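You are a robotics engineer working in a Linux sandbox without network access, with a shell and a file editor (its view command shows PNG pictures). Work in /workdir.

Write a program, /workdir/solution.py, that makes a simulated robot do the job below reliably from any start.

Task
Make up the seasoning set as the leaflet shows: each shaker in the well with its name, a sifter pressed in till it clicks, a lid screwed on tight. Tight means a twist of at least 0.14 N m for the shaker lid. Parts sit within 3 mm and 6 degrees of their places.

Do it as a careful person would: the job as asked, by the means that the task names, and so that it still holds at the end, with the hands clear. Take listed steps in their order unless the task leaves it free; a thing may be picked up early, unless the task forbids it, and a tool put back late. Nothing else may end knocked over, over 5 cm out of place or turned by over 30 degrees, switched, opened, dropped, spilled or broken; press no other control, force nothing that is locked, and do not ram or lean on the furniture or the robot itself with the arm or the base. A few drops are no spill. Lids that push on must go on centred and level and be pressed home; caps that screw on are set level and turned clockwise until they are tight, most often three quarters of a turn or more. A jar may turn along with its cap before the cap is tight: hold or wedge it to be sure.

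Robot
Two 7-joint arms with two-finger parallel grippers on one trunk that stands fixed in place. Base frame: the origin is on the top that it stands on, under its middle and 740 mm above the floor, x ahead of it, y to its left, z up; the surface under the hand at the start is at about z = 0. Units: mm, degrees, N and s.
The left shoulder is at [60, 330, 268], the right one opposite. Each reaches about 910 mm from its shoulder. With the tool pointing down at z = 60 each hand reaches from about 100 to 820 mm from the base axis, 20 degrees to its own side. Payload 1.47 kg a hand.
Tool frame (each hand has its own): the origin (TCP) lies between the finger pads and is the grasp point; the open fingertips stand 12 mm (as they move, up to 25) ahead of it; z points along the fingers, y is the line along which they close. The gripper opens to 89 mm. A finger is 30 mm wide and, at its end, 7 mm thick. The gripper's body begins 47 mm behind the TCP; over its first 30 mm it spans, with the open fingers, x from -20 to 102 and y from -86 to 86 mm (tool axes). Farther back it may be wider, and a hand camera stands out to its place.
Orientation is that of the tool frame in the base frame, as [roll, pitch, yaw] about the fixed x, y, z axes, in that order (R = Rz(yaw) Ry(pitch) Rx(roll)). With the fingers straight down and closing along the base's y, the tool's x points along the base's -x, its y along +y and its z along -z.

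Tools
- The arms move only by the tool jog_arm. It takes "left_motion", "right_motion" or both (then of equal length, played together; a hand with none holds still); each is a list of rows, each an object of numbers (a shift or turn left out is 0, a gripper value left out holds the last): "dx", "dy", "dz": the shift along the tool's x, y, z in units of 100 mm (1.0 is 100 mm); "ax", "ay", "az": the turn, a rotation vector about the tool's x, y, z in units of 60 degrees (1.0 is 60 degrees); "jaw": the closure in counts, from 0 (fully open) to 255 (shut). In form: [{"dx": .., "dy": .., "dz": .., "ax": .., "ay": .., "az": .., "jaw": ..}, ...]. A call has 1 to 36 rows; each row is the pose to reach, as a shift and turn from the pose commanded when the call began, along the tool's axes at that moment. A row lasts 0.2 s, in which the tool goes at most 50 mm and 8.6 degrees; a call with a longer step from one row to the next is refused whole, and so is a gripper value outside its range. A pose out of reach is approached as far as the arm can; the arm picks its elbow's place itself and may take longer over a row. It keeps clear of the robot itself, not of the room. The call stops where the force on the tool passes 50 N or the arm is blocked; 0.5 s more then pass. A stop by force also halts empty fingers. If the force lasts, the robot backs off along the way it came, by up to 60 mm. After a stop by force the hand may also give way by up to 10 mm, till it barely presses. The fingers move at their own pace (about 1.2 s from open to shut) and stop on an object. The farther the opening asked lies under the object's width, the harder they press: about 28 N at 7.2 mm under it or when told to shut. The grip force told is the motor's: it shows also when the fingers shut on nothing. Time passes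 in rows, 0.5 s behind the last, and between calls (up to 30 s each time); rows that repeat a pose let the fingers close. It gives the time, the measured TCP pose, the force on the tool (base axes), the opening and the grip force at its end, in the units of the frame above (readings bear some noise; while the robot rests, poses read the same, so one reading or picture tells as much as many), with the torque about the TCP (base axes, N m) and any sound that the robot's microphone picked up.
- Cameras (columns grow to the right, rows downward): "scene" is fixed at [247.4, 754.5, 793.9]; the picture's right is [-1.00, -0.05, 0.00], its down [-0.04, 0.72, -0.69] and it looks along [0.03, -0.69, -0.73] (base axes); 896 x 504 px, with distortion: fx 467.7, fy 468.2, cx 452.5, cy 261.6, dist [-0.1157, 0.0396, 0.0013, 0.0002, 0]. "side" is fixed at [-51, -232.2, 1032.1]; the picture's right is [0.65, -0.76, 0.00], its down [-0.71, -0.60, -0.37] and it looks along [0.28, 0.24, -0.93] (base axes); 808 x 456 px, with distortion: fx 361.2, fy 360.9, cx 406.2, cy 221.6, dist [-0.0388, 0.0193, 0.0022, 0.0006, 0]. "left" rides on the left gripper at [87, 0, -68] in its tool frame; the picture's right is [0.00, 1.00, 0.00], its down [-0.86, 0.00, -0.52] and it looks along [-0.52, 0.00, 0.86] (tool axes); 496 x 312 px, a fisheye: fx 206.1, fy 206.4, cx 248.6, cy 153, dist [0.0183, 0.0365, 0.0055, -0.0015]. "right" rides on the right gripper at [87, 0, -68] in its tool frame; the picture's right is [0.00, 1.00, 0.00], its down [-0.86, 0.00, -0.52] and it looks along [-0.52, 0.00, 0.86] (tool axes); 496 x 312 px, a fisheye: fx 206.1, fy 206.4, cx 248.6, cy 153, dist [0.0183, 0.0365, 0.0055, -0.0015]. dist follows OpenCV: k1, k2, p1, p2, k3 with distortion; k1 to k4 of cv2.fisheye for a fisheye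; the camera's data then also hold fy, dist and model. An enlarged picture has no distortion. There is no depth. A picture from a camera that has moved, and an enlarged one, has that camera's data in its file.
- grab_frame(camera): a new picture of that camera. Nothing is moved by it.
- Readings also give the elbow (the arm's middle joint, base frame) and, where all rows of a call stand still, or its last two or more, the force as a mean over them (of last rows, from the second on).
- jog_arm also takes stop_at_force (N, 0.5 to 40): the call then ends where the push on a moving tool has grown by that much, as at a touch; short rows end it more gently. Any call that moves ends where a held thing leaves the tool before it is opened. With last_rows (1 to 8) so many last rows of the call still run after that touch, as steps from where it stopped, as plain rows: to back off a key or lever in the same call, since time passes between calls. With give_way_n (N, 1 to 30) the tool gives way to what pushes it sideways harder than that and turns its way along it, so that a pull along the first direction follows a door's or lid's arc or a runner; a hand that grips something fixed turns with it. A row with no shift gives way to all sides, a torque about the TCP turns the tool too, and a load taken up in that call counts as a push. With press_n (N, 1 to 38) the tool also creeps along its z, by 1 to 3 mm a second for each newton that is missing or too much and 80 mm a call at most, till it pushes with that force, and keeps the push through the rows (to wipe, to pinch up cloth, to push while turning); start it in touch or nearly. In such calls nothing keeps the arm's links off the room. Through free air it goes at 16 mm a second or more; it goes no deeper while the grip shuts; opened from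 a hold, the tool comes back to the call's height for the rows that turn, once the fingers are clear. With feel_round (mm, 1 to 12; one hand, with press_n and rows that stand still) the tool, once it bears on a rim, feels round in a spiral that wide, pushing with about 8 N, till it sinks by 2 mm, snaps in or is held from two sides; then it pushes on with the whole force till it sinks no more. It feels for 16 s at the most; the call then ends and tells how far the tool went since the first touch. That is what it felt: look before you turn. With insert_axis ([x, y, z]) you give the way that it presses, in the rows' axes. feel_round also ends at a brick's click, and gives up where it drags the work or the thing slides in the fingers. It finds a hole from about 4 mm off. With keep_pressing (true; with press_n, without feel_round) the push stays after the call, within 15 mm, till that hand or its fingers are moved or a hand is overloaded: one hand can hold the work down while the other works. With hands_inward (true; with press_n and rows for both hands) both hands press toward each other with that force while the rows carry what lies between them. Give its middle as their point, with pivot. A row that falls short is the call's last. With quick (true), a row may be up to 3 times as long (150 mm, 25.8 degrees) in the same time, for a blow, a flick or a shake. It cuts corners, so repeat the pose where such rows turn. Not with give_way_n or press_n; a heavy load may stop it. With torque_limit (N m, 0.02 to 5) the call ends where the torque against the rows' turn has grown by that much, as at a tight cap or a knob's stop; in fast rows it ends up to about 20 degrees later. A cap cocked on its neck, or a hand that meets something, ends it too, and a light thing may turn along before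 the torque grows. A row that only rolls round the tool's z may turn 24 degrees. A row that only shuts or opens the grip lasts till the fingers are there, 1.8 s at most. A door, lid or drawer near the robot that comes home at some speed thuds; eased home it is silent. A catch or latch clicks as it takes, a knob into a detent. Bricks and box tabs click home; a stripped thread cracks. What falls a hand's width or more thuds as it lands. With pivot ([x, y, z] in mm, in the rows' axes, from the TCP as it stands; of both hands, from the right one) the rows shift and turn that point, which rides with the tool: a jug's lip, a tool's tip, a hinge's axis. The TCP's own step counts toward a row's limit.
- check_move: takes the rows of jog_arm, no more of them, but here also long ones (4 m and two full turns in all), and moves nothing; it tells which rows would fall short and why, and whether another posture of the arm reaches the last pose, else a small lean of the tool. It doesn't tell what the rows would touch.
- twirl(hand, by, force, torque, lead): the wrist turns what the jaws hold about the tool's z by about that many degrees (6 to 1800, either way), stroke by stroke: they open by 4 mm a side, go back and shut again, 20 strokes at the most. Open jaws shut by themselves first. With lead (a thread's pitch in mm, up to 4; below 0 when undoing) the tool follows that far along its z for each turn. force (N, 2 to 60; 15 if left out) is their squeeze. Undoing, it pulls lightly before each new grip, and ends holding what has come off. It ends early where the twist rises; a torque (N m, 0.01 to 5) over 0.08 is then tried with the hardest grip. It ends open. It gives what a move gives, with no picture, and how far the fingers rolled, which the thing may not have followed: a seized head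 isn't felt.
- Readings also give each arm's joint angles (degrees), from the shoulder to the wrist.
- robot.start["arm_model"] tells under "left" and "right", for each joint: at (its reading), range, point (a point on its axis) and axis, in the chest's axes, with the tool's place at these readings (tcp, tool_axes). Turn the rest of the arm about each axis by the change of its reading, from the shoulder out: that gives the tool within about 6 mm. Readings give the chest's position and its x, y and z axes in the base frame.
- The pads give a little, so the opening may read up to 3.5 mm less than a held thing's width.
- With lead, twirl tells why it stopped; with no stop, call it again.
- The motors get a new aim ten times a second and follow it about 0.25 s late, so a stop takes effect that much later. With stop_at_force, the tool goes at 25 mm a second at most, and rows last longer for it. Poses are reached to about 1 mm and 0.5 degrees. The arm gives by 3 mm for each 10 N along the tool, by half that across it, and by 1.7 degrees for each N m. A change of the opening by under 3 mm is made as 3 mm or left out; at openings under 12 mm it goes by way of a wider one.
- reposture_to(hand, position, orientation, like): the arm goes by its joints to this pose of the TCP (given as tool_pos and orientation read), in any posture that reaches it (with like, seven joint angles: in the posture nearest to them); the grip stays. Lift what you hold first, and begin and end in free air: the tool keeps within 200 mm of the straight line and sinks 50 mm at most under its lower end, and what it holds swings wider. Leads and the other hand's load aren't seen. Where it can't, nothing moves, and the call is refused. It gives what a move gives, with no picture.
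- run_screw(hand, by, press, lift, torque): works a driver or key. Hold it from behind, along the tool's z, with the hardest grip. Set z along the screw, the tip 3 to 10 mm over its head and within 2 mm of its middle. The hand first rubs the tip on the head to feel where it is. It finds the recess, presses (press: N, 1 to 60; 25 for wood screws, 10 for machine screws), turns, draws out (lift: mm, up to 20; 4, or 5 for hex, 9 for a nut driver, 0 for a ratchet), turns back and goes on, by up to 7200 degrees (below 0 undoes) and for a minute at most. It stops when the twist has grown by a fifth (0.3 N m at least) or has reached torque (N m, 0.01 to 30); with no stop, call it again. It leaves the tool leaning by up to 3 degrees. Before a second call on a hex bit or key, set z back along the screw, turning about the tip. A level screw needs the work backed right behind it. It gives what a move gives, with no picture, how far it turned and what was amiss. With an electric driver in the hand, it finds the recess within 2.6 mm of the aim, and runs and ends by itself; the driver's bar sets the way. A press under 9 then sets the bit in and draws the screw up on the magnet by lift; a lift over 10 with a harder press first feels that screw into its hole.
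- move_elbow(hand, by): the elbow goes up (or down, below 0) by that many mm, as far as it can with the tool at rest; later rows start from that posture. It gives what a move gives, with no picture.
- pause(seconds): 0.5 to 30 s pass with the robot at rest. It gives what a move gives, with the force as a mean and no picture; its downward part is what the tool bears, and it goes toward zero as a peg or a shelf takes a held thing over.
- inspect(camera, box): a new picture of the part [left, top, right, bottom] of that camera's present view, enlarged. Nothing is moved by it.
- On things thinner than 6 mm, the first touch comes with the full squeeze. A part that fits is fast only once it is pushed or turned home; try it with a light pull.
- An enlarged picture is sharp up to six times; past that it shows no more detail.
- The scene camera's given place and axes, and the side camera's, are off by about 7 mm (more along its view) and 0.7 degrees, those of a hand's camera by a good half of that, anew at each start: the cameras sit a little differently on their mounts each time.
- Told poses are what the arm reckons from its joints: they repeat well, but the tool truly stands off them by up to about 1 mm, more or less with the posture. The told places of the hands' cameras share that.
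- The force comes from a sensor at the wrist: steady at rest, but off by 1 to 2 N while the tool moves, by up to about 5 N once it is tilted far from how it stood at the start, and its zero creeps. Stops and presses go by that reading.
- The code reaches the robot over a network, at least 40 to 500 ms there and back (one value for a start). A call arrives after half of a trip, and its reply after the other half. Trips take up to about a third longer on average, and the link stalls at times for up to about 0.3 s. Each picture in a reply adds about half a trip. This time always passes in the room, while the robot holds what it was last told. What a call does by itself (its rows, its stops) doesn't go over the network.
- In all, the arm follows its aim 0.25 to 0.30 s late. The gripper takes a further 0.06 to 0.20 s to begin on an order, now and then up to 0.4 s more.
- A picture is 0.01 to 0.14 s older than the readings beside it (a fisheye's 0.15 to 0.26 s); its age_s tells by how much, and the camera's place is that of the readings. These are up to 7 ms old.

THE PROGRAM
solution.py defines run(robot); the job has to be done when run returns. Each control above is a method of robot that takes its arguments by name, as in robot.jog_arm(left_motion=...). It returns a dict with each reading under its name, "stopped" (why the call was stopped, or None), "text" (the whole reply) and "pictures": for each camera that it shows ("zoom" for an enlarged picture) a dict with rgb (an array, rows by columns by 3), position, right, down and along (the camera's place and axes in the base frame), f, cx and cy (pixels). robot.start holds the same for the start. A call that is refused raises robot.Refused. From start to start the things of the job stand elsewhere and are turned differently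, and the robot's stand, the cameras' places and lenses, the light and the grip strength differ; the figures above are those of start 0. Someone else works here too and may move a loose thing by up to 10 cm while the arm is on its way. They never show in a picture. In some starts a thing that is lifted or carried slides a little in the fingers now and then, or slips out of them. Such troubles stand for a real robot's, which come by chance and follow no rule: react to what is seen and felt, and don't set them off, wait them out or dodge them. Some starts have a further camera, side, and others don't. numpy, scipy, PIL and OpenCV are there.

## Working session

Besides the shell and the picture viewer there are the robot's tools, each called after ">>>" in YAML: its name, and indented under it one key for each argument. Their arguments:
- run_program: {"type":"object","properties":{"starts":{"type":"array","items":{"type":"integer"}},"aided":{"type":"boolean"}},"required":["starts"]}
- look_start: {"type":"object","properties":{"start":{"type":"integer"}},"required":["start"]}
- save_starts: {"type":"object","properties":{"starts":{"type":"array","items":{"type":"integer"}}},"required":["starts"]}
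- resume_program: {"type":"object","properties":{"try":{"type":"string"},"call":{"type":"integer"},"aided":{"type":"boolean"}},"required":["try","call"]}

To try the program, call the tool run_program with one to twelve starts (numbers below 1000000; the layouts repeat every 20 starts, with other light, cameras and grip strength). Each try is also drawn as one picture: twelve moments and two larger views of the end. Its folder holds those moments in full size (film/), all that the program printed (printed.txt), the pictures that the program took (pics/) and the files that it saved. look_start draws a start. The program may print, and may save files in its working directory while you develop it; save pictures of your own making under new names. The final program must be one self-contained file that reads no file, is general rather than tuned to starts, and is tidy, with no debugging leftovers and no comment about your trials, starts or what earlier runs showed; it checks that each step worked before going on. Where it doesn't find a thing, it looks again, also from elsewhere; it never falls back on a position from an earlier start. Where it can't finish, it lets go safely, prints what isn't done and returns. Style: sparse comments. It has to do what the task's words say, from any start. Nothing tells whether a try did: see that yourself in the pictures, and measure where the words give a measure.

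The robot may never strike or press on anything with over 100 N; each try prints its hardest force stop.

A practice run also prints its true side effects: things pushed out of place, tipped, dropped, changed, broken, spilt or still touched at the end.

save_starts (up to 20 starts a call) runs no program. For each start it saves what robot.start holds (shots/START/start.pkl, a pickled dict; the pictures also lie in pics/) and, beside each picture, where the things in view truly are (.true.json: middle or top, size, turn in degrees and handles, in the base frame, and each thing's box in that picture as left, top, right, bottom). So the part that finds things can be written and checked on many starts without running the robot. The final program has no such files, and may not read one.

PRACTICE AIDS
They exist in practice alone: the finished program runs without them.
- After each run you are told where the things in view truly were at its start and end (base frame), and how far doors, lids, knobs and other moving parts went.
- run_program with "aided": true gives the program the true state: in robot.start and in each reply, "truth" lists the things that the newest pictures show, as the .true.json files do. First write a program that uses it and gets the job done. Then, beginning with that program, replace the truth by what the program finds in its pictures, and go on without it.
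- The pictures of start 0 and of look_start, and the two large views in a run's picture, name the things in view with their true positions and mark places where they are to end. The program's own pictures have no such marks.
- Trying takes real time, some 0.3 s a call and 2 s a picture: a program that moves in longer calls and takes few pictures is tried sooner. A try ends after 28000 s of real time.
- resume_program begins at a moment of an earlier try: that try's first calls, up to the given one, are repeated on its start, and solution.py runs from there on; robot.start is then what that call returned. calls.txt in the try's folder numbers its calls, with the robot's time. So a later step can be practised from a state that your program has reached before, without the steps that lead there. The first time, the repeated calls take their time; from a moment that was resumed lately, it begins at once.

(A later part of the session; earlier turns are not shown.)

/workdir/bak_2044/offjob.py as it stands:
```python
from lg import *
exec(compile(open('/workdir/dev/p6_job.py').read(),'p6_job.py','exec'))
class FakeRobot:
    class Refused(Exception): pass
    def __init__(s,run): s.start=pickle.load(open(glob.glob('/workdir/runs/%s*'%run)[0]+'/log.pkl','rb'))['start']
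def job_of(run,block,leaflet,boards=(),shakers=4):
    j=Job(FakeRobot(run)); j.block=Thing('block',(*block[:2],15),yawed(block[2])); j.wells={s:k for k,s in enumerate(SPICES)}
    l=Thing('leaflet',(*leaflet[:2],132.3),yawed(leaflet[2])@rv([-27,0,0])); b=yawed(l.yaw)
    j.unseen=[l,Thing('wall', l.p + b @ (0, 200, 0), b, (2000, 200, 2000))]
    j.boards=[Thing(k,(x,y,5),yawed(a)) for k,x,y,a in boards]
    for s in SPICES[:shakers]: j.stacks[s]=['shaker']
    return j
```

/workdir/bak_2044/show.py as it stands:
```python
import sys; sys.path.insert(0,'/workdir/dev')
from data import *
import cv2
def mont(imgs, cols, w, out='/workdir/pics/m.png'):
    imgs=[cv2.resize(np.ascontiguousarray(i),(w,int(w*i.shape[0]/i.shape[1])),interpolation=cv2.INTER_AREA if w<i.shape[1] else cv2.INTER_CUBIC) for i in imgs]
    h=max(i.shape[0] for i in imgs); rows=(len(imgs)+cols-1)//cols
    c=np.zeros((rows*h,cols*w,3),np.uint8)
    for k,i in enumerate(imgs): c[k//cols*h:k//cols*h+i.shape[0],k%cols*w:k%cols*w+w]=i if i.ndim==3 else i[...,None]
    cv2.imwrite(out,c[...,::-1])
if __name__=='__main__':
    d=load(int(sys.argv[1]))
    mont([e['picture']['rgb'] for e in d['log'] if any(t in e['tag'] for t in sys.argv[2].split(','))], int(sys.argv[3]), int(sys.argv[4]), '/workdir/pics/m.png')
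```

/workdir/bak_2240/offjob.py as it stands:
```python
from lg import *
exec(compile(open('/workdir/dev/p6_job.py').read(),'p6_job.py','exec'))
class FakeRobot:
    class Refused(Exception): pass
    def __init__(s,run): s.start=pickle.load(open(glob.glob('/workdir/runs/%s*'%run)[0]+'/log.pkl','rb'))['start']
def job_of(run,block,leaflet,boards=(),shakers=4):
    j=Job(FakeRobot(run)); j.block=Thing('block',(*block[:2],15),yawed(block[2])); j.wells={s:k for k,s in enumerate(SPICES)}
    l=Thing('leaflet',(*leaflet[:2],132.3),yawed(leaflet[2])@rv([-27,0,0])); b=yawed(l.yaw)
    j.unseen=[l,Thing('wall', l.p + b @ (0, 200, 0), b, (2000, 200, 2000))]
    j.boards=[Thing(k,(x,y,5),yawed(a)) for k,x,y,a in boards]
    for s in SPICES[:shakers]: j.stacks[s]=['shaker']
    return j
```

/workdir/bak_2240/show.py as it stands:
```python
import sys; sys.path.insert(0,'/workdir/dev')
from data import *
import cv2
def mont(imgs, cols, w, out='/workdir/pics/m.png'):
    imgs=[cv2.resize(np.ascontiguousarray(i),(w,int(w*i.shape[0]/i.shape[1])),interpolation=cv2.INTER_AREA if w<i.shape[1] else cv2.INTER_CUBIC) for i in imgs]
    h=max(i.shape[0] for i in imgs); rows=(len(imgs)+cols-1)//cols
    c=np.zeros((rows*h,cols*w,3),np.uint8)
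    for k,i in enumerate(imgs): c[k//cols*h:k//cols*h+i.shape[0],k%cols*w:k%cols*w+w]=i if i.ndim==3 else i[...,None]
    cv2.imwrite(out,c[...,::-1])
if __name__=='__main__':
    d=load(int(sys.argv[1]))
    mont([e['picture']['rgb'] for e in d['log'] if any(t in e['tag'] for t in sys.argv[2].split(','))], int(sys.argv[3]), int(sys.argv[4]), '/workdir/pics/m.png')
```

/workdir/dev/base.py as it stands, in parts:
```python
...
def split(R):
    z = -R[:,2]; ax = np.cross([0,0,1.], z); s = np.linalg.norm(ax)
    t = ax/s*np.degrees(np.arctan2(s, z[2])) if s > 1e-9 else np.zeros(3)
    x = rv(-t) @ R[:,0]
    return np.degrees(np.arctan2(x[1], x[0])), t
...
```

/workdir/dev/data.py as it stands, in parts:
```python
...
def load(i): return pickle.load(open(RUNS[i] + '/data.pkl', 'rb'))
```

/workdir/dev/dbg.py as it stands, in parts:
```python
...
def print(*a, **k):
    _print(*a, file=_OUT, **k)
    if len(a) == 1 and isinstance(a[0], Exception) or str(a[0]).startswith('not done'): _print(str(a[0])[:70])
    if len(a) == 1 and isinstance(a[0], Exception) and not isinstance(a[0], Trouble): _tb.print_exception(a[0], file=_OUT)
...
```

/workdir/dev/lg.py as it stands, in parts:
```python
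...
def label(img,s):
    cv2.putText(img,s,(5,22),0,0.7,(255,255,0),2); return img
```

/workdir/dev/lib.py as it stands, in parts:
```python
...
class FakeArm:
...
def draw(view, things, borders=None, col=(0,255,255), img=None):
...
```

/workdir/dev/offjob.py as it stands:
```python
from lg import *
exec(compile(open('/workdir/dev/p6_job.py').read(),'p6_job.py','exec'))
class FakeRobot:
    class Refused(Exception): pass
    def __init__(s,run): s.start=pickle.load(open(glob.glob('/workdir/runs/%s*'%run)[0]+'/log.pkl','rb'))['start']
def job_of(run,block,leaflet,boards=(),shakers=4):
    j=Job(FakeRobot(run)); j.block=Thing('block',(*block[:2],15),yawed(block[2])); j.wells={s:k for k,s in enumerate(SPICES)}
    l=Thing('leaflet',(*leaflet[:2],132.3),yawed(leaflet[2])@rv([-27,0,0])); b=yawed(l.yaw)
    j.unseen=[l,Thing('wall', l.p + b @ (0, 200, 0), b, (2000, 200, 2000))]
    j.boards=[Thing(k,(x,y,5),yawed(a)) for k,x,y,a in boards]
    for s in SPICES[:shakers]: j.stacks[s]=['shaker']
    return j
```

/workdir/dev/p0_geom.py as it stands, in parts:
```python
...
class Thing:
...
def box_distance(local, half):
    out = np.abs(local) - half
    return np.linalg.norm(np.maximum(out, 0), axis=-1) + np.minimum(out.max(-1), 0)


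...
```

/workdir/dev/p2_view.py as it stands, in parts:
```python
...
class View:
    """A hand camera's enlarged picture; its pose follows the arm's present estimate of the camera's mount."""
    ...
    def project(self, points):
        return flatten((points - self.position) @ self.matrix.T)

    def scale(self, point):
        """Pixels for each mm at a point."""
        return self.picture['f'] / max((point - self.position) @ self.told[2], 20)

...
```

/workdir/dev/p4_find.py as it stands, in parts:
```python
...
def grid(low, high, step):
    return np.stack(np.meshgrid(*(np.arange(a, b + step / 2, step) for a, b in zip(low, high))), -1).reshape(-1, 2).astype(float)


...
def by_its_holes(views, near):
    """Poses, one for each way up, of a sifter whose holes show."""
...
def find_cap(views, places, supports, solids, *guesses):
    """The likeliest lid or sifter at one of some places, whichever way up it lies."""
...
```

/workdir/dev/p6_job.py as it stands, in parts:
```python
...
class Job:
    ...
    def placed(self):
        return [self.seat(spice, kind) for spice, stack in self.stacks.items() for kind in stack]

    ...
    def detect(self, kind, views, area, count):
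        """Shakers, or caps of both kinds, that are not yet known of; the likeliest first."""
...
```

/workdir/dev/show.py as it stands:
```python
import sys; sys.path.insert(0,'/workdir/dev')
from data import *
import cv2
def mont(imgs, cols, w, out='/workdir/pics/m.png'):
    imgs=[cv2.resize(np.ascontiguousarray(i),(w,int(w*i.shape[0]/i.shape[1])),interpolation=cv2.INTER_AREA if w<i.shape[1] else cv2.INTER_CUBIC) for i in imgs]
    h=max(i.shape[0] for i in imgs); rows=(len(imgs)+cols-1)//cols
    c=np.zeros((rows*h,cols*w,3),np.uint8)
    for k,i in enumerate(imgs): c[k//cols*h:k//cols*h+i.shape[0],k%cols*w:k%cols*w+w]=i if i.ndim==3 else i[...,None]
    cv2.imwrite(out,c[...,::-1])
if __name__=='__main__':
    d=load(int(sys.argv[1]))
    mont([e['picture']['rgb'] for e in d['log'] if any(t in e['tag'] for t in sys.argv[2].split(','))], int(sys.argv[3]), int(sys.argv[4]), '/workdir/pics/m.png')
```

```bash
cd /workdir/dev; cat p2_view.py p3_fit.py
```

```text
# ---------------------------------------------------------------- pictures

# Pictures are judged by three tints, from log colour: lightness, greyness (against wood) and greenness.
TINTS = np.array([[1 / 3, 1 / 3, 1 / 3], [-1, 0, 1], [-0.5, 1, -0.5]], np.float32)


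class View:
    """A hand camera's enlarged picture; its pose follows the arm's present estimate of the camera's mount."""

    def __init__(self, picture, arm, width):
        self.picture, self.arm = picture, arm
        self.told = np.array([picture['right'], picture['down'], picture['along']], float)
        self.size = np.array(picture['rgb'].shape[1::-1])
        self.colours = [cv2.GaussianBlur(picture['rgb'].astype(np.float32), (0, 0), 0.7) + 4]
        for _ in range(5):
            self.colours.append(cv2.pyrDown(self.colours[-1]))
        self.tinted = [np.log(level) @ TINTS.T for level in self.colours]
        tool = self.told.T @ CAMERA_AXES
        tcp = picture['position'] - tool @ CAMERA_AT
        self.fingers = [Thing('finger', tcp + tool @ np.add(a, b) / 2, tool, np.subtract(b, a) + 3)
                        for a, b in finger_boxes(width)]

    @property
    def position(self):
        return self.picture['position'] + self.arm.mount[:3] @ self.told

    @property
    def matrix(self):
        pic = self.picture
        lens = np.array([[pic['f'], 0, pic['cx']], [0, pic['f'], pic['cy']], [0, 0, 1]])
        return lens @ rv(self.arm.mount[3:]) @ self.told

    def project(self, points):
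        return flatten((points - self.position) @ self.matrix.T)

    def scale(self, point):
        """Pixels for each mm at a point."""
        return self.picture['f'] / max((point - self.position) @ self.told[2], 20)

    def inside(self, pixels, border=2):
        return ((pixels > border) & (pixels < self.size - 1 - border)).all(-1)

    def sees(self, points, blockers=()):
        seen = self.inside(self.project(points))
        for thing in (*self.fingers, *blockers):
            seen &= ~thing.hides(points, self.position)
        return seen


def flatten(rays):
    return rays[..., :2] / np.maximum(rays[..., 2:], 1)


def sample(levels, pixels, sigma):
    """A picture's values at some pixels, smoothed over about sigma pixels; NaN outside it."""
    level = int(np.clip(round(np.log2(sigma / 0.8)), 0, len(levels) - 1))
    where = (pixels.reshape(-1, 2) / 2 ** level).astype(np.float32)
    table = np.concatenate([where, np.zeros((256 - len(where) % 256, 2), np.float32)]).reshape(-1, 256, 2)
    values = cv2.remap(levels[level], table, None, cv2.INTER_LINEAR, borderValue=(np.nan,) * 4)
    return values.reshape(-1, 3)[:len(where)].reshape(pixels.shape[:-1] + (3,))
# ---------------------------------------------------------------- fitting things to pictures

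# How the tints fall across a border, from its inner to its outer side; 1 is a clear border.
GREY, LIGHT, PALE, HOLE, BOARD, ANY = (0, 4, 0), (4, 0, 0), (2, 3, 0), (-3, 0, 0), (3, -1, 8), (0, 0, 0)
BORDER = np.dtype([('at', 'f4', 3), ('out', 'f4', 3), ('face', 'f4', 3), ('key', 'f4', 3), ('room', 'f4'), ('exact', '?')])


def straight(a, b, out, face, key, room, step, exact=True):
    """A border from a to b on a face; room is how far its two sides keep their looks."""
    count = max(round(np.linalg.norm(np.subtract(b, a)) / step), 1)
    return np.array([(a + np.subtract(b, a) * (i + 0.5) / count, out, face, key, room, exact)
                     for i in range(count)], BORDER)


def circle(x, y, z, radius, key, room, count, slope=0):
    """A round border; with a slope it counts only on the side that is near the camera (or far, below 0)."""
    outs = rz(np.arange(count) * 2 * np.pi / count)[:, :, 0]
    return np.array([((x, y, z) + radius * out, out, unit(UP + slope * out), key, room, True) for out in outs], BORDER)


def hoop(z, radius, end, room, count):
    """The end of a round wall, as seen on that wall."""
    borders = circle(0, 0, z, radius, ANY, room, count)
    borders['face'], borders['out'] = borders['out'], end * UP
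    return borders


def rectangle(x, y, z, length, width, key, room, step, corner=2):
    sides = []
    for turn, (a, b) in zip(rz(np.arange(4) * np.pi / 2), [(length / 2, width / 2), (width / 2, length / 2)] * 2):
        sides.append(straight(turn @ (a, corner - b, z) + (x, y, 0), turn @ (a, b - corner, z) + (x, y, 0),
                              turn[:, 0], UP, key, room, step))
    return np.concatenate(sides)


def turned(borders, R):
    borders = borders.copy()
    for field in ('at', 'out', 'face'):
        borders[field] = borders[field] @ R.T
    return borders


def shaker_borders():
    front, side = np.array([1, 0, 0]), np.array([0, 1, 0])
    face = [straight((x, -15, z), (x, 15, z), out * UP, front, PALE, room, 4.5)
            for x, z, out, room in ((21.2, 10.2, 1, 3), (21.2, -1.9, -1, 3), (20.5, 15.8, -1, 4), (20.6, -30.6, 1, 3))]
    for s in (-1, 1):
        face += [straight((21.3, 16.05 * s, -1), (21.3, 16.05 * s, 9), s * side, front, PALE, 2, 3.4),
                 straight((20.5, 20 * s, -28), (20.5, 20 * s, 14), -s * side, front, PALE, 6, 8, False),
                 straight((0, 16.5 * s, 26), (0, 16.5 * s, 35), s * side, front, GREY, 6, 4, False)]
    face.append(straight((20, -17, 22), (20, 17, 22), front, UP, GREY, 6, 5, False))
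    return np.concatenate([turned(np.concatenate(face), yawed(90 * k)) for k in range(4)]
                          + [circle(0, 0, 35.9, 17, PALE, 2, 24), circle(0, 0, 35.3, 13.65, np.negative(LIGHT), 2, 20)])


SIFTER_HOLES = np.concatenate([circle(x, y, 5.5, 1.8, HOLE, 1.8, 10)
                               for x, y, _ in [(0, 0, 0), *8 * rz(np.arange(6) * np.pi / 3)[:, :, 0]]])
BORDERS = {
    'shaker': shaker_borders(),
    'lid': np.concatenate([circle(0, 0, 10, 19.65, ANY, 4, 48), hoop(9.1, 20.55, 1, 4, 48), hoop(-10, 20.7, -1, 4, 24),
                           turned(circle(0, 0, 10, 20.7, ANY, 3, 36), FLIP), turned(circle(0, 0, 10, 18.3, ANY, 2, 36), FLIP)]),
    'sifter': np.concatenate([circle(0, 0, 5.5, 16.4, ANY, 4, 36), hoop(1.5, 16.87, -1, 2, 24), SIFTER_HOLES, turned(SIFTER_HOLES, FLIP),
                              turned(circle(0, 0, -1.5, 16.8, ANY, 3, 36), FLIP), turned(circle(0, 0, 5.5, 12.6, ANY, 2, 24), FLIP)]),
    'lid board': rectangle(0, 0, 5, 220, 220, BOARD, 12, 10, 14),
    'shaker board': rectangle(0, 0, 5, 190, 190, BOARD, 12, 10, 14),
    'leaflet': np.concatenate([straight((-205, -2, -148.5), (205, -2, -148.5), -UP, (0, -1, 0), GREY, 16, 8)] + [
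        straight((210 * s, -2, -145), (210 * s, -2, 30), (s, 0, 0), (0, -1, 0), GREY, 16, 8) for s in (-1, 1)]),
    'block': np.concatenate([rectangle(0, 0, 15, 304, 96, PALE, 12, 6)]
                            + [rectangle(x, WELL_Y, 15, WELL_WIDTH, WELL_WIDTH, np.negative(LIGHT), 12, 5) for x in WELL_X]),
}

# Caps in the fingers lie in shadow and in front of anything; so does a sifter in its shaker.
CLOSE_BORDERS = {
    'shaker': BORDERS['shaker'],
    'neck': np.concatenate([circle(0, 0, 0, 13.4, ANY, 2, 48), circle(0, 0, 0, 17, ANY, 2, 48)]),
    'lid': np.concatenate([circle(0, 0, 10, 19.65, ANY, 3, 72), circle(0, 0, -10, 20.7, ANY, 4, 48, 50),
                           circle(0, 0, 8.9, 20.5, ANY, 1, 32, 50)]),
    'sifter': np.concatenate([circle(0, 0, 5.5, 16.25, ANY, 3, 48, -3.5), circle(0, 0, 1.5, 16.87, ANY, 2, 24, 50), SIFTER_HOLES]),
}


def clearness(fall, key):
    clear = sum(fall[..., k] * key[..., k] for k in range(3))
    return clear if key.any(-1).all() else np.where(key.any(-1), clear, 4 * np.linalg.norm(fall, axis=-1))


def agreement(borders, views, p, R, blur):
    """For many poses, how well the pictures show borders where a thing would have them, give or take blur mm."""
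    blur = min(blur, borders['room'].max())
    step = borders['out'] * np.minimum(blur, borders['room'])[:, None]
    sides = np.concatenate([borders['at'] - step, borders['at'] + step]).astype(np.float32)
    sides = np.c_[sides, np.ones(len(sides), np.float32)]
    total = np.zeros(len(p))
    for view in views:
        near = view.inside(view.project(p), -np.linalg.norm(step + borders['at'], axis=1).max() * view.scale(p.mean(0)))
        if not near.any():
            continue
        away = p[near] - view.position
        poses = (view.matrix @ np.concatenate([R[near], away[..., None]], 2)).astype(np.float32)
        u, v, depth = (poses[:, k] @ sides.T for k in range(3))
        depth = np.maximum(depth, 1)
        tints = sample(view.tinted, np.stack([u / depth, v / depth], -1), 0.45 * blur * view.scale(p[near].mean(0)))
        clear = clearness(tints[:, :len(borders)] - tints[:, len(borders):], borders['key'])
        eye = -np.einsum('nij,ni->nj', R[near], away).astype(np.float32)
        shown = (eye @ borders['face'].T - (borders['at'] * borders['face']).sum(1)) / np.linalg.norm(eye, axis=1)[:, None]
        total[near] += np.nansum(np.clip(3 * shown - 0.3, 0, 1) * (clear / (1 + np.abs(clear)) - 0.15), 1)
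    return total / len(borders)


def search(thing, views, spread, blurs, borders=None, count=200, axes=np.eye(3)):
    """Moves a thing to where it agrees best with the pictures; spread is in mm and degrees, along the axes."""
    borders = BORDERS[thing.kind] if borders is None else borders
    random = np.random.default_rng(0)
    mean, root = np.zeros(6), np.diag(np.array(spread, float)) @ np.kron(np.eye(2), axes.T)
    for blur in blurs:
        tries = mean + random.standard_normal((count, len(root))) @ root
        tries[0] = mean
        score = agreement(borders, views, thing.p + tries[:, :3], rv(tries[:, 3:]) @ thing.R, blur)
        best = tries[np.argsort(-score)[:count // 12]]
        root = np.vstack([(best - best.mean(0)) * 1.1 / np.sqrt(len(best)), 0.3 * np.linalg.qr(root)[1]])
        mean = best[:len(best) // 2].mean(0)
    found = thing.moved(thing.p + mean[:3], rv(mean[3:]) @ thing.R)
    found.score = score.max()
    return found


def sightings(view, thing, reach, blockers=(), borders=None):
    """Where a thing's borders lie in a picture, within reach mm: points, pixels, directions across, and clearness."""
    borders = BORDERS[thing.kind] if borders is None else borders
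    points = thing.place(borders['at'])
    facing_us = (unit(view.position - points) * (borders['face'] @ thing.R.T)).sum(1)
    keep = borders['exact'] & (facing_us > 0.2) & view.sees(points, blockers)
    borders, points = borders[keep], points[keep]
    at, scale = view.project(points), view.scale(thing.p)
    along = unit(view.project(points + np.cross(borders['face'], borders['out']) @ thing.R.T) - at)
    across = view.project(points + borders['out'] @ thing.R.T) - at
    across -= along * (across * along).sum(1, keepdims=True)
    span = np.maximum(np.minimum(reach * scale, 0.7 * borders['room'] * np.linalg.norm(across, axis=1)), 2.0)
    across = unit(across)
    sigma = max(reach * scale / 8, 1.0)
    ticks = np.linspace(-1, 1, 21)
    line = at[:, None] + across[:, None] * (span[:, None] * ticks)[..., None]
    inner, outer = (sum(sample(view.colours, line + (side * across + shift * along)[:, None] * sigma, sigma)
                        for shift in (-2, 0, 2)) for side in (-1.2, 1.2))
    fall = 3 * (inner - outer) / np.mean(inner + outer, 1, keepdims=True) @ TINTS.T
    clear = np.nan_to_num(clearness(fall, borders['key'][:, None]))
    peaks = (clear[:, 1:-1] >= clear[:, 2:]) & (clear[:, 1:-1] > clear[:, :-2])
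    best = (clear[:, 1:-1] * peaks * np.exp(-ticks[1:-1] ** 2)).argmax(1)
    row = np.arange(len(best))
    a, b, c = (clear[row, best + k] for k in range(3))
    offset = (ticks[best + 1] + 0.1 * np.clip((a - c) / (2 * (a - 2 * b + c) - 1e-9), -1, 1)) * span
    return borders['at'], at + across * offset[:, None], across / scale, np.clip(2 * b - 0.2, 0, 1) * peaks[row, best]


def misfit(view, thing, seen):
    local, pixels, across, _ = seen
    return ((view.project(thing.place(local)) - pixels) * across).sum(1)


def solve(misfits, weights, start, spread, tolerance):
    """Robust least squares, with each unknown held near zero by its spread."""
    x, spread = np.array(start, float), np.array(spread, float)
    free = np.flatnonzero(spread)
    for _ in range(5):
        r = misfits(x)
        J = np.array([(misfits(x + 0.01 * np.eye(len(x))[k]) - r) / 0.01 for k in free]).T.reshape(len(r), len(free))
        w = weights / (1 + (r / tolerance) ** 2) ** 2 / 0.4 ** 2
        hold = 1 / spread[free] ** 2
        x[free] -= np.linalg.solve(J.T * w @ J + np.diag(hold), J.T * w @ r + hold * x[free])
    return x


def fit(thing, views, spread, reaches=(2.5, 1.5, 1.0), blockers=(), borders=None, axes=np.eye(3)):
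    """Lays a thing's borders onto those in the pictures. Its match is the share of them that is found in place."""
    def posed(x):
        return thing.moved(thing.p + axes @ x[:3], rv(axes @ x[3:]) @ thing.R)

    def misfits(x):
        return np.concatenate([misfit(view, posed(x), s) for view, s in zip(views, seen)])

    x = np.zeros(6)
    for reach in reaches:
        seen = [sightings(view, posed(x), reach, blockers, borders) for view in views]
        weights = np.concatenate([s[3] for s in seen])
        x = solve(misfits, weights, x, spread, 0.6 * reach)
    found = posed(x)
    found.score = thing.score
    found.match = (weights * np.exp(-(misfits(x) / (0.6 * min(reach, 1))) ** 2)).sum() / max(len(weights), 20)
    return found


def calibrate(arm, views, block):
    """Finds how a hand's camera sits on its mount from several pictures of the block; gives the block's place."""
    def misfits(x):
        arm.mount = x[:6]
        posed = [block.moved(block.p + x[6:9] + slack[:3], yawed(x[9]) @ block.R @ rv(slack[3:])) for slack in x[10:].reshape(-1, 6)]
        return np.concatenate([misfit(*each) for each in zip(views, posed, seen)])

    seen, matches = [], []
    for view in views:
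        alone = search(block, [view], (6, 6, 5, 0, 0, 1.5), (8, 6, 4, 3, 2, 1.5))
        alone = fit(alone, [view], (9, 9, 9, 1, 1, 3), (3, 2, 1.2))
        seen.append(sightings(view, alone, 1.2))
        matches.append(alone.match)
    # Besides the mount and the block, each picture has a little slack: the arm stands off its told poses.
    spread = (3, 3, 3, 0.35, 0.35, 0.35, 20, 20, 0, 5) + (0.4, 0.4, 0.4, 1, 0.15, 0.04) * len(views)
    x = np.r_[arm.mount, np.zeros(len(spread) - 6)]
    for tolerance in (20, 3, 1):
        x = solve(misfits, np.concatenate([s[3] * (match > 0.5) for s, match in zip(seen, matches)]), x, spread, tolerance)
    arm.mount = x[:6]
    block = block.moved(block.p + x[6:9], yawed(x[9]) @ block.R)
    block.match = np.median(matches)
    return block
```

```bash
cd /workdir/dev; cat lg.py; cat t_ck.py 2>/dev/null | head -30; python3 - <<'P'
import pickle,glob,numpy as np
for f in sorted(glob.glob('/workdir/runs/025*/dropped.pkl')):
    D=pickle.load(open(f,'rb'))
    if f.endswith('240/dropped.pkl'): print(type(D), D[0].keys() if isinstance(D,list) else D.keys())
P
grep -h "^DROP" ../runs/0[23]*/dbg.txt ../runs/040*/dbg.txt | wc -l; ls -la ../runs/040_start423/log.pkl; df -h /workdir | tail -1
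```

```text
from lib import *
def getlog(run):
    r=glob.glob('/workdir/runs/%s*'%run)[0]
    d=pickle.load(open(r+'/log.pkl','rb'))
    for k,e in enumerate(d['log']): e['k']=k+1
    final={s:[e['mount'] for e in d['log'] if e['side']==s][-1] for s in ('left','right')}
    for e in d['log']:
        if e['picture'] is not None:
            a=FakeArm(e['side']); a.mount=final[e['side']]; e['view']=lambda e=e,a=a: View(e['picture'],a,e['width'])
    return d['log']
def held_of(e):
    k,p,R=e['load']; return Thing(k,e['p']+e['R']@p,e['R']@R)
def true_near(e,kind,p):
    c=[t for t in (e['truth'] or []) if t['name'].endswith({'lid':'shaker lid'}.get(kind,kind))]
    return min(c,key=lambda t:np.linalg.norm(t['centre']-p)) if c else None
def label(img,s):
    cv2.putText(img,s,(5,22),0,0.7,(255,255,0),2); return img
from offjob import *
import json,lib
d=pickle.load(open('/workdir/runs/031_start311/log.pkl','rb')); s=d['states'][14]; del d
def view(k,side):
    f='/workdir/runs/030_start311/pics/%d_zoom'%k; p=json.load(open(f+'.json')); p={a:np.array(b) if isinstance(b,list) else b for a,b in p.items()}
    p['rgb']=cv2.imread(f+'.png')[...,::-1].copy(); a=FakeArm(side); a.mount=s['mounts'][side=='right']; return View(p,a,54)
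seat=Thing('sifter',(310.5,60,82.5))
ims=[]
for ks,side in (((444,447),'right'),((537,540),'right'),((688,691),'right')):
    V=[view(k,side) for k in ks]
    supports=[post(*seat.p[:2],60,-10,seat.p[2]-5.5)]
    print('level',see_level(seat,V[0],6).match)
    places=grid(seat.p[:2]-18,seat.p[:2]+18,3)
    for kind,fams in CAP_TURNS.items():
        broad=BORDERS[kind][BORDERS[kind]['room']>=2]
        for turns in fams:
            for p,R in peaks(broad,V,places,turns,rest_heights(kind,places,turns,supports),2.5,2,6):
                c=settle_cap(Thing(kind,p,R),V); print('  ',kind,p,'->',c.p,'tilt %.0f s%.2f m%.2f'%(c.tilt,c.score,c.match))
    best=None
    for R in turns_of((0,90),(20,45)):
        c=settle_cap(Thing('sifter',seat.p+4*UP,R),V); print('   *',c.p,'tilt %.0f s%.2f m%.2f'%(c.tilt,c.score,c.match))
        if best is None or c.score>best.score: best=c
    ims+=[draw(v,[best]) for v in V]
mont(ims,3,400)
<class 'list'> dict_keys(['kind', 'place', 'k0', 'k1', 'k2', 'truth', 'block', 'wells', 'stacks', 'loose', 'boards', 'unseen'])
146
-rw-r--r-- 1 agent agent 239321072 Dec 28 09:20 ../runs/040_start423/log.pkl
/dev/vda        252G   25G   57G  31% /
```

```bash
cd /workdir/dev; python3 - <<'P'
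import pickle,glob,numpy as np,collections
from lib import *
rows=[]
for f in sorted(glob.glob('/workdir/runs/025*/dropped.pkl')):
    for d in pickle.load(open(f,'rb')):
        t=d['truth']; b=d['block']
        if t is None: rows.append((d['kind'],None)); continue
        if isinstance(t,list): t=t[0]
        B=Thing(*b) if isinstance(b,tuple) else b
        l=(np.array(t['centre'])-B.p)@B.R
        rows.append((d['kind'],l[:2].round(),t['centre'][2],t['tilt'], round(float(box_distance(l[:2],B.half[:2])))))
for r in sorted(rows,key=lambda r:(r[0],r[3] if r[1] is not None else -1)): print(*r)
P
grep -h "^DROP" ../runs/0[234]*/dbg.txt | sed 's/.*#[0-9]* \([a-z]*\).*-> /\1 /' | tr -d '(),[]' | sed 's/array//' | awk '$4<75 {print}' | sort | awk '{printf "%s %s %s z%s t%s; ", $1,$2,$3,$4,$5}'
```

```text
lid [   3. -102.] 10.0 0 54
lid [ 74. -45.] 40.0 0 -3
lid [-82.  22.] 50.0 90 -26
lid [112. -80.] 21.0 90 32
lid [-79.  57.] 21.0 90 9
lid [70. 27.] 51.0 90 -21
lid [ 3. -6.] 51.0 90 -42
lid [30. 66.] 21.0 90 18
lid [182.  12.] 21.0 90 30
lid [-5. 28.] 51.0 90 -20
lid [73. -4.] 51.0 90 -44
lid [-118.  128.] 20.0 137 80
lid [ -5. -91.] 10.0 180 43
lid [-63.  96.] 10.0 180 48
lid [ 219. -111.] 10.0 180 92
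lid [158. -71.] 10.0 180 24
lid [92. 79.] 10.0 180 31
lid [-85. -77.] 10.0 180 29
lid [-98. 141.] 10.0 180 93
lid [-179.  -25.] 10.0 180 27
lid [ 195. -202.] 10.0 180 159
lid [156.  95.] 10.0 180 48
lid [ -43. -163.] 10.0 180 115
lid [17. 78.] 10.0 180 30
lid [151. 157.] 10.0 180 109
lid [210.  -2.] 20.0 180 58
lid [ 86. 108.] 10.0 180 60
sifter [-16. -43.] 36.0 0 -5
sifter [ 84. -97.] 6.0 0 49
sifter [-36.   2.] 88.0 0 -46
sifter [ 58. 141.] 6.0 0 93
sifter [ 56. -25.] 36.0 0 -23
sifter [189. -99.] 6.0 0 63
sifter [-97. -26.] 36.0 0 -22
sifter [ -31. -154.] 6.0 0 106
sifter [ 77. -33.] 36.0 0 -15
sifter [-114.   15.] 86.0 32 -33
sifter [-34.  13.] 86.0 34 -35
sifter [100.  53.] 17.0 84 5
sifter [158. -38.] 16.0 87 6
sifter [-141.   55.] 16.0 89 7
sifter [76. 19.] 47.0 125 -29
sifter [176. -43.] 12.0 156 24
sifter [-76. -26.] 36.0 180 -22
sifter [126.  97.] 6.0 180 49
sifter [179.  14.] 6.0 180 27
sifter [111. -31.] 36.0 180 -17
sifter [-72. 132.] 6.0 180 84
sifter [ 0. 10.] 36.0 180 -38
sifter [127.  75.] 6.0 180 27
sifter [141. -24.] 36.0 180 -11
lid 4.7 -31.4 z50. t90; lid 5.5 -37.5 z51. t90; lid 7.2 -33.4 z51. t90; lid -1.8 -35.1 z51. t90; lid -8.9 -39.3 z51. t90; lid 12.7 -30.6 z50. t90; lid 9.7 66. z10. t180; lid -104.4 -13.4 z10. t0; lid -137.8 2.9 z10. t0; lid -17.7 36.1 z50. t90; lid -17.7 -38.7 z51. t90; lid -3.4 41.1 z51. t90; lid -31.3 34.4 z50. t90; lid -9.6 36.1 z51. t90; lid 15. 65.6 z10. t180; lid 44.2 64.3 z16. t161; sifter -36.1 -38. z36. t0; sifter -39.8 -31.8 z36. t180; 
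```

```bash
cd /workdir/dev; grep -l "dropped.pkl\|gaps.pkl" *.py; cat mk_gaps.py; cat t_gap.py; cat x_collect.py; ls -la ../runs/025*/log.pkl
```

```text
mk_gaps.py
t_gap.py
x_collect.py
from offjob import *
import gc
out=[]
for r in sorted(glob.glob('/workdir/runs/03[47]_start*')):
    run=r.split('/')[-1]
    d=pickle.load(open(r+'/log.pkl','rb')); S=d['states']; L=d['log']
    for k,e in enumerate(L): e['k']=k+1
    P=[e for e in L if e['picture'] is not None and 'examine' in e['where']]
    for a,b in zip(P,P[1:]):
        if b['k']-a['k']>12 or a['side']!=b['side'] or any(s['k']>=a['k'] and s['k']<b['k'] for s in S): continue
        st=[s for s in S if s['k']<a['k']][-1]; block=Thing(*st['block'])
        lids=[t for t in (b['truth'] or []) if t['name']=='shaker lid' and 60<t['tilt']<120 and t['centre'][2]>40]
        for g in (-75,0,75):
            c=block.place([g,WELL_Y,36]); V=[]
            for e in (a,b):
                f=FakeArm(e['side']); f.mount=e['mount']; V.append(View(e['picture'],f,e['width']))
            if all(v.inside(v.project(c),90) for v in V):
                t=[t for t in lids if np.linalg.norm(t['centre']-c)<35]
                out.append(dict(run=run,k=b['k'],g=g,block=st['block'],stacks=st['stacks'],truth=t[0] if t else None,views=[(e['picture'],e['side'],e['mount'],e['width']) for e in (a,b)]))
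    del d,L,P,S; gc.collect()
pos=[o for o in out if o['truth']]; neg=[o for o in out if not o['truth']]
print(len(pos),len(neg)); pickle.dump(pos[:60]+neg[:30],open('gaps.pkl','wb'))
for o in pos:
    b=Thing(*o['block']); print(o['run'],o['k'],o['g'],((o['truth']['centre']-b.p)@b.R-(o['g'],WELL_Y,0)).round(),o['truth']['tilt'],round(wrap(o['truth']['yaw']-b.yaw,180)))
from t_ck3 import views
mont([draw(v,[]) for o in pos[::max(len(pos)//9,1)][:9] for v in views(o)],6,250)
from t_ck3 import *
G=pickle.load(open('gaps.pkl','rb'))
def job(o):
    j=Job(FakeRobot('037_start411')) if not hasattr(job,'j') else job.j; job.j=j
    j.block=Thing(*o['block']); j.wells={s:k for k,s in enumerate(SPICES)}; j.stacks=o['stacks']; return j
ims=[]
if __name__=='__main__':
  for o in G[:24]:
    j=job(o); V=views(o); c=j.block.place([o['g'],WELL_Y,36]); part=Thing('lid',c,j.block.R@rv([0,90,0]))
    turns=np.array([j.block.R@yawed(a+b)@rv([0,90,0]) for a in (0,180) for b in (-14,-7,0,7,14)])
    places=(c+np.c_[grid((-6,-24),(6,24),1.5),np.zeros(9*33)]@j.block.R.T)[:,:2]
    B=BORDERS['lid']
    st=peaks(B,V,places,turns,c[2],1.5,4,3)
    F=[fit(Thing('lid',*s),V,(2,2,0.3,0.3,0.3,4),(1.5,1),j.placed()) for s in st]
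    t=max(F,key=lambda t:t.match)
    old=find_cap(V,grid(c[:2]-18,c[:2]+18,3),[j.block],j.placed(),part)
    print(o['run'],o['k'],bool(o['truth']),'m%.2f'%t.match,o['truth'] and t.p-o['truth']['centre'],'| old',old.kind,'s%.2f m%.2f'%(old.score,old.match),round(old.tilt),o['truth'] and old.p-o['truth']['centre'])
    if o['truth']: ims+=[draw(v,[t]) for v in V]
  mont(ims,6,250)


# ======== collects pictures of dropped caps
_DROPPED = []
def _one(job, kind, part, rng):
    job.fetch(kind, part)
    arm = next(a for a in job.arms if a.load is not None)
    for _ in range(60):
        p = at_height(job.block.place([rng.uniform(-150, 150), rng.normal(10, 32), 0]), rng.uniform(106, 122) + 5 * (kind == 'lid'))
        R = facing(heading_and_lean(arm.R)[0] + rng.uniform(-50, 50)) @ FLIP @ rv(-lean_of(FLIP @ arm.load.R[:, 2])) @ FLIP if False else facing(heading_and_lean(arm.R)[0] + rng.uniform(-50, 50), 0)
        way = yawed(rng.normal(90, 20))[:, 0] * rng.choice([0, 8, 16, 24])
        tcp = p - R @ arm.load.p - 2 * way
        if min(gap(arm.shape() @ R.T + tcp + k * way, job.obstacles(arm) + [TABLE]) for k in (0, 2, 4)) < 8 or arm.chain.strain((tcp, R)) > 8: continue
        try: job.go(arm, tcp, R); break
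        except Slipped: raise
        except Trouble as t: print(t)
    else: way = 0 * UP
    place = arm.held.p + 2 * way; arm.load = None; step = arm.R.T @ way / 100
    arm.jog([dict(dx=step[0] * k, dy=step[1] * k, dz=step[2] * k, jaw=255 * (1 - (arm.width + 8) / OPEN)) for k in (1, 2, 3, 4)])
    arm.glide(arm.p + 40 * UP)
    return place
def _after(job, kind, place, rng):
    k0 = len(_LOG); job.setbacks = int(rng.integers(5))
    state = {n: [_plain(t) for t in getattr(job, n)] for n in ('loose', 'boards', 'unseen')}
    area = Thing('area', at_height(place, 20), size=(260, 260, 2))
    job.look_round(job.best_placed(area, 340), area, 340, 20)
    near = Thing('area', at_height(place, 40), size=(170, 170, 2)); arm = job.best_placed(near, 270)
    for h in (0, 180): job.look(arm, near, 270, 10, toward(job.block.yaw + 90 + h))
    k1 = len(_LOG)
    seen = [t for e in _LOG[k0:] if e['picture'] is not None for t in e['truth'] if t['name'].endswith(_NAMES.get(kind, kind))]
    seen = [t for t in seen if all(np.linalg.norm(l.p - t['centre']) > 8 for l in job.loose)]
    t = min(seen, key=lambda t: np.linalg.norm(t['centre'] - place), default=None)
    print('DROPPED', kind, (place - job.block.p) @ job.block.R, '->', t and ((t['centre'] - job.block.p) @ job.block.R + 15 * UP, t['tilt']))
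    if t:
        thing = Thing(kind, t['centre'] + rng.normal(0, 3, 3))
        job.look_round(job.best_placed(thing, 215), thing, 215, 20)
        job.loose.append(Thing('other', t['centre'], size=(40, 40, 40) if 10 < t['tilt'] < 170 else (34, 34, 2 * thing.half[2])))
    _DROPPED.append(dict(kind=kind, place=place, k0=k0, k1=k1, k2=len(_LOG), truth=t, block=_plain(job.block), wells=job.wells, stacks={s: list(v) for s, v in job.stacks.items()}, **state))
    _pickle.dump(_DROPPED, open('dropped.pkl', 'wb'))
def _collect(job):
    job.attempt(job.survey)
    for _ in range(30):
        if job.waiting('shaker'): job.attempt(job.advance, 'shaker')
    rng = np.random.default_rng(int(abs(job.block.p[0] * 1000)))
    parts = [t for t in job.loose if t.kind in ROUND]; parts.sort(key=lambda t: t.kind == 'lid')
    job.destination = lambda t: 'basil'
    for part in parts:
        try:
            if part not in job.loose: continue
            try: place = _one(job, part.kind, part, rng)
            except Slipped as s: place = s.part.p; print('natural slip')
            _after(job, part.kind, place, rng)
        except Trouble as t: print(t)
Job.make_up = _collect
-rw-r--r-- 1 agent agent 100539341 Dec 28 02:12 ../runs/025_start240/log.pkl
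-rw-r--r-- 1 agent agent  95723854 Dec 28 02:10 ../runs/025_start242/log.pkl
-rw-r--r-- 1 agent agent  91396570 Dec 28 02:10 ../runs/025_start245/log.pkl
-rw-r--r-- 1 agent agent  97448985 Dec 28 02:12 ../runs/025_start247/log.pkl
-rw-r--r-- 1 agent agent  95198151 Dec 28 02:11 ../runs/025_start249/log.pkl
-rw-r--r-- 1 agent agent 102769046 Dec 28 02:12 ../runs/025_start253/log.pkl
-rw-r--r-- 1 agent agent 462586877 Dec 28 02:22 ../runs/025_start254/log.pkl
-rw-r--r-- 1 agent agent 102028519 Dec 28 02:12 ../runs/025_start257/log.pkl
```

```bash
cd /workdir/dev; cat > mk_fall.py <<'P'
from offjob import *
import gc
out=[]
for f in sorted(glob.glob('/workdir/runs/025*/dropped.pkl')):
    run=f.split('/')[-2]; L=pickle.load(open(f.replace('dropped','log'),'rb'))['log']
    pk=lambda a,b:[(e['picture'],e['side'],e['mount'],e['width']) for e in L[a:b] if e['picture'] is not None]
    for d in pickle.load(open(f,'rb')):
        if d['truth']: d.update(run=run,far=pk(d['k0'],d['k1']),near=pk(d['k1'],d['k2'])); out.append(d)
    del L; gc.collect()
d=pickle.load(open('/workdir/runs/040_start423/log.pkl','rb')); L=d['log']; st=[s for s in d['states'] if s['k']<561][-1]
P=[(k,e) for k,e in enumerate(L) if e['picture'] is not None and 'seek' in e['where']]
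t=[t for k,e in P for t in e['truth'] or [] if t['name']=='sifter' and abs(t['centre'][2]-16)<2 and t['centre'][0]>355][0]; print(t)
pk=lambda Q:[(e['picture'],e['side'],e['mount'],e['width']) for k,e in Q]
out.append(dict(st,kind='sifter',run='040_start423',place=np.array([324,-9,100.]),truth=t,far=pk(P[:2]),near=[],sweep=pk([p for p in P if 561<=p[0]<622])))
pickle.dump(out,open('fall.pkl','wb')); print(len(out),[(len(o['far']),len(o['near'])) for o in out][:5])
P
python3 mk_fall.py
cat > fall.py <<'P'
from offjob import *
F=pickle.load(open('/workdir/dev/fall.pkl','rb'))
def VV(pics):
    out=[]
    for p,side,mount,w in pics:
        a=FakeArm(side); a.mount=mount; out.append(View(p,a,w))
    return out
_J=Job(FakeRobot('025_start240'))
def jobof(o):
    j=_J; T=lambda t: Thing(*t); j.block=T(o['block']); j.wells=o['wells']; j.stacks=o['stacks']; j.blanks=[]
    for n in ('loose','boards','unseen'): setattr(j,n,[T(t) for t in o[n]])
    return j
P
cat > t_fall.py <<'P'
from fall import *
import sys
sel=range(len(F))[int(sys.argv[1])::2]
for i in sel:
    o=F[i]; j=jobof(o); c=np.array(o['truth']['centre']); V=VV(o['far'][:2]); t0=time.time()
    D=j.detect(o['kind'],V,(o['place'][:2]-175,o['place'][:2]+175),14)[:3]
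    hit=[(k,t) for k,t in enumerate(D) if np.linalg.norm(t.p-c)<14]
    s='rank %d %s s%.2f'%(hit[0][0],hit[0][1].kind,hit[0][1].score) if hit else 'MISSED'
    e=''
    if o['near']:
        N=VV(o['near']); part=hit[0][1] if hit else Thing(o['kind'],c+(2,-2,0))
        g=by_its_holes(N,part.p) if part.kind=='sifter' else []
        t=find_cap(N,grid(part.p[:2]-18,part.p[:2]+18,3),j.boards+[j.block],j.placed()+j.loose+j.fixtures,part,*g)
        e='| near %s d%.1f tilt %.0f s%.2f m%.2f'%(t.kind,np.linalg.norm(t.p-c),t.tilt,t.score,t.match)
    print(i,o['kind'],((c-j.block.p)@j.block.R)[:2].round(),c[2],o['truth']['tilt'],s,'n',len(D),e,flush=True)
P
(python3 t_fall.py 0 > a.txt & python3 t_fall.py 1 > b.txt; wait); sort -n a.txt b.txt
```

```text
{'name': 'sifter', 'centre': [366.0, -231.0, 16.0], 'size': [34.0, 34.0, 11.0], 'yaw': -3.0, 'tilt': 0, 'foot_top_z': [10.0, 21.0]}
52 [(4, 2), (4, 2), (4, 2), (4, 2), (4, 2)]
0 sifter [176. -43.] 12.0 156 rank 0 sifter s1.06 n 3 | near sifter d1.4 tilt 156 s1.14 m0.68
1 sifter [100.  53.] 17.0 84 MISSED n 1 | near lid d35.6 tilt 155 s0.55 m0.37
2 sifter [-76. -26.] 36.0 180 MISSED n 2 | near sifter d2.2 tilt 179 s1.28 m0.81
3 sifter [-16. -43.] 36.0 0 rank 0 sifter s1.08 n 1 | near sifter d1.9 tilt 1 s1.42 m0.94
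4 lid [-82.  22.] 50.0 90 MISSED n 3 | near lid d9.4 tilt 110 s0.76 m0.46
5 lid [ -5. -91.] 10.0 180 MISSED n 3 | near lid d1.8 tilt 179 s1.15 m0.80
6 lid [-63.  96.] 10.0 180 rank 0 lid s0.84 n 3 | near lid d2.5 tilt 179 s1.17 m0.78
7 lid [ 219. -111.] 10.0 180 rank 1 lid s0.93 n 3 | near lid d2.1 tilt 176 s1.00 m0.65
8 sifter [ 84. -97.] 6.0 0 rank 0 sifter s1.14 n 3 | near sifter d1.7 tilt 0 s1.43 m0.91
9 sifter [126.  97.] 6.0 180 rank 0 sifter s1.26 n 3 | near sifter d1.4 tilt 180 s1.48 m0.89
10 sifter [-36.   2.] 88.0 0 MISSED n 1 | near sifter d1.1 tilt 1 s1.28 m0.86
11 sifter [179.  14.] 6.0 180 rank 0 sifter s1.33 n 3 | near sifter d1.2 tilt 180 s1.47 m0.88
12 lid [112. -80.] 21.0 90 rank 2 lid s0.59 n 3 | near lid d1.7 tilt 92 s0.89 m0.63
13 lid [158. -71.] 10.0 180 rank 0 lid s0.96 n 3 | near lid d1.5 tilt 179 s1.17 m0.74
14 lid [-79.  57.] 21.0 90 rank 1 lid s0.70 n 3 | near lid d2.4 tilt 89 s0.76 m0.58
15 lid [70. 27.] 51.0 90 MISSED n 3 | near lid d1.4 tilt 90 s0.90 m0.65
16 sifter [111. -31.] 36.0 180 MISSED n 3 | near sifter d2.9 tilt 179 s1.21 m0.76
17 sifter [ 58. 141.] 6.0 0 rank 0 sifter s1.02 n 2 | near sifter d2.6 tilt 1 s1.29 m0.80
18 lid [92. 79.] 10.0 180 rank 1 lid s0.69 n 3 | near lid d1.7 tilt 179 s1.16 m0.77
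19 lid [-118.  128.] 20.0 137 rank 2 lid s0.61 n 3 | near lid d2.5 tilt 131 s0.94 m0.65
20 lid [ 3. -6.] 51.0 90 MISSED n 1 | near lid d3.2 tilt 94 s0.83 m0.56
21 lid [-85. -77.] 10.0 180 rank 1 lid s0.60 n 3 | near lid d2.2 tilt 179 s1.21 m0.77
22 sifter [76. 19.] 47.0 125 MISSED n 3 | near sifter d0.8 tilt 124 s0.94 m0.68
23 sifter [158. -38.] 16.0 87 MISSED n 3 | near lid d35.6 tilt 92 s0.51 m0.37
24 sifter [ 56. -25.] 36.0 0 rank 0 sifter s1.07 n 3 | near sifter d0.9 tilt 1 s1.28 m0.84
25 lid [-98. 141.] 10.0 180 rank 0 lid s1.02 n 3 | near lid d1.0 tilt 179 s1.23 m0.81
26 lid [-179.  -25.] 10.0 180 rank 0 lid s0.75 n 2 | near lid d1.0 tilt 179 s1.29 m0.81
27 lid [ 195. -202.] 10.0 180 MISSED n 3 | near lid d2.0 tilt 178 s1.12 m0.73
28 lid [   3. -102.] 10.0 0 rank 0 lid s0.79 n 3 | near lid d1.1 tilt 5 s1.05 m0.78
29 sifter [-72. 132.] 6.0 180 rank 0 sifter s1.13 n 2 | near sifter d1.1 tilt 180 s1.47 m0.88
30 sifter [ 0. 10.] 36.0 180 MISSED n 2 | near sifter d1.4 tilt 180 s1.11 m0.74
31 sifter [-34.  13.] 86.0 34 MISSED n 3 | near sifter d1.6 tilt 34 s0.87 m0.83
32 sifter [-141.   55.] 16.0 89 MISSED n 0 | near sifter d9.1 tilt 27 s0.45 m0.41
33 lid [156.  95.] 10.0 180 rank 0 lid s0.74 n 3 | near lid d1.5 tilt 179 s1.23 m0.83
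34 lid [ 74. -45.] 40.0 0 rank 0 lid s0.79 n 3 | near lid d1.9 tilt 5 s0.95 m0.73
35 lid [30. 66.] 21.0 90 rank 0 lid s0.49 n 2 | near lid d1.3 tilt 90 s0.95 m0.72
36 sifter [189. -99.] 6.0 0 rank 0 sifter s1.08 n 3 | near sifter d1.7 tilt 1 s1.43 m0.90
37 sifter [-97. -26.] 36.0 0 rank 0 sifter s1.00 n 3 | near sifter d1.1 tilt 1 s1.30 m0.88
38 sifter [127.  75.] 6.0 180 MISSED n 0 | near sifter d1.8 tilt 180 s1.47 m0.89
39 sifter [141. -24.] 36.0 180 MISSED n 3 | near sifter d1.5 tilt 180 s1.29 m0.82
40 lid [182.  12.] 21.0 90 rank 1 lid s0.67 n 3 | near lid d1.9 tilt 91 s0.91 m0.72
41 lid [ -43. -163.] 10.0 180 rank 0 lid s0.99 n 2 | near lid d1.0 tilt 179 s1.21 m0.80
42 lid [17. 78.] 10.0 180 rank 0 lid s0.95 n 3 | near lid d1.0 tilt 179 s1.13 m0.75
43 lid [151. 157.] 10.0 180 rank 0 lid s1.04 n 2 | near lid d1.1 tilt 179 s1.22 m0.80
44 sifter [ -31. -154.] 6.0 0 rank 0 sifter s1.08 n 3 | near sifter d1.5 tilt 1 s1.43 m0.90
45 sifter [ 77. -33.] 36.0 0 rank 0 sifter s1.08 n 2 | near sifter d0.9 tilt 1 s1.35 m0.89
46 sifter [-114.   15.] 86.0 32 MISSED n 3 | near sifter d0.9 tilt 32 s0.82 m0.83
47 lid [210.  -2.] 20.0 180 rank 1 lid s0.79 n 3 | near lid d2.9 tilt 175 s1.06 m0.68
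48 lid [-5. 28.] 51.0 90 rank 0 lid s0.53 n 2 | near lid d9.6 tilt 121 s0.75 m0.48
49 lid [ 86. 108.] 10.0 180 rank 1 lid s0.91 n 3 | near lid d1.2 tilt 179 s1.20 m0.81
50 lid [73. -4.] 51.0 90 MISSED n 1 | near lid d23.3 tilt 91 s0.56 m0.38
51 sifter [337.  31.] 16.0 0 MISSED n 2 
```

```bash
cd /workdir/dev; cat > t_v.py <<'P'
from fall import *
ims=[]
for i in (1,2,16,22,23,30,32,38,39,51):
    o=F[i]; c=np.array(o['truth']['centre']) if i<51 else np.array([364,33,16.])
    for v in VV(o['far']):
        u=v.project(c); s=v.scale(c); im=draw(v,[]); h=int(40*s)
        M=np.array([[75/h,0,75-u[0]*75/h],[0,75/h,75-u[1]*75/h]]); ims.append(label(cv2.warpAffine(im,M,(150,150),flags=cv2.INTER_CUBIC),'%d %.1f'%(i,s)))
mont(ims,8,150)
P
python3 t_v.py
```

```text
(no output)
```

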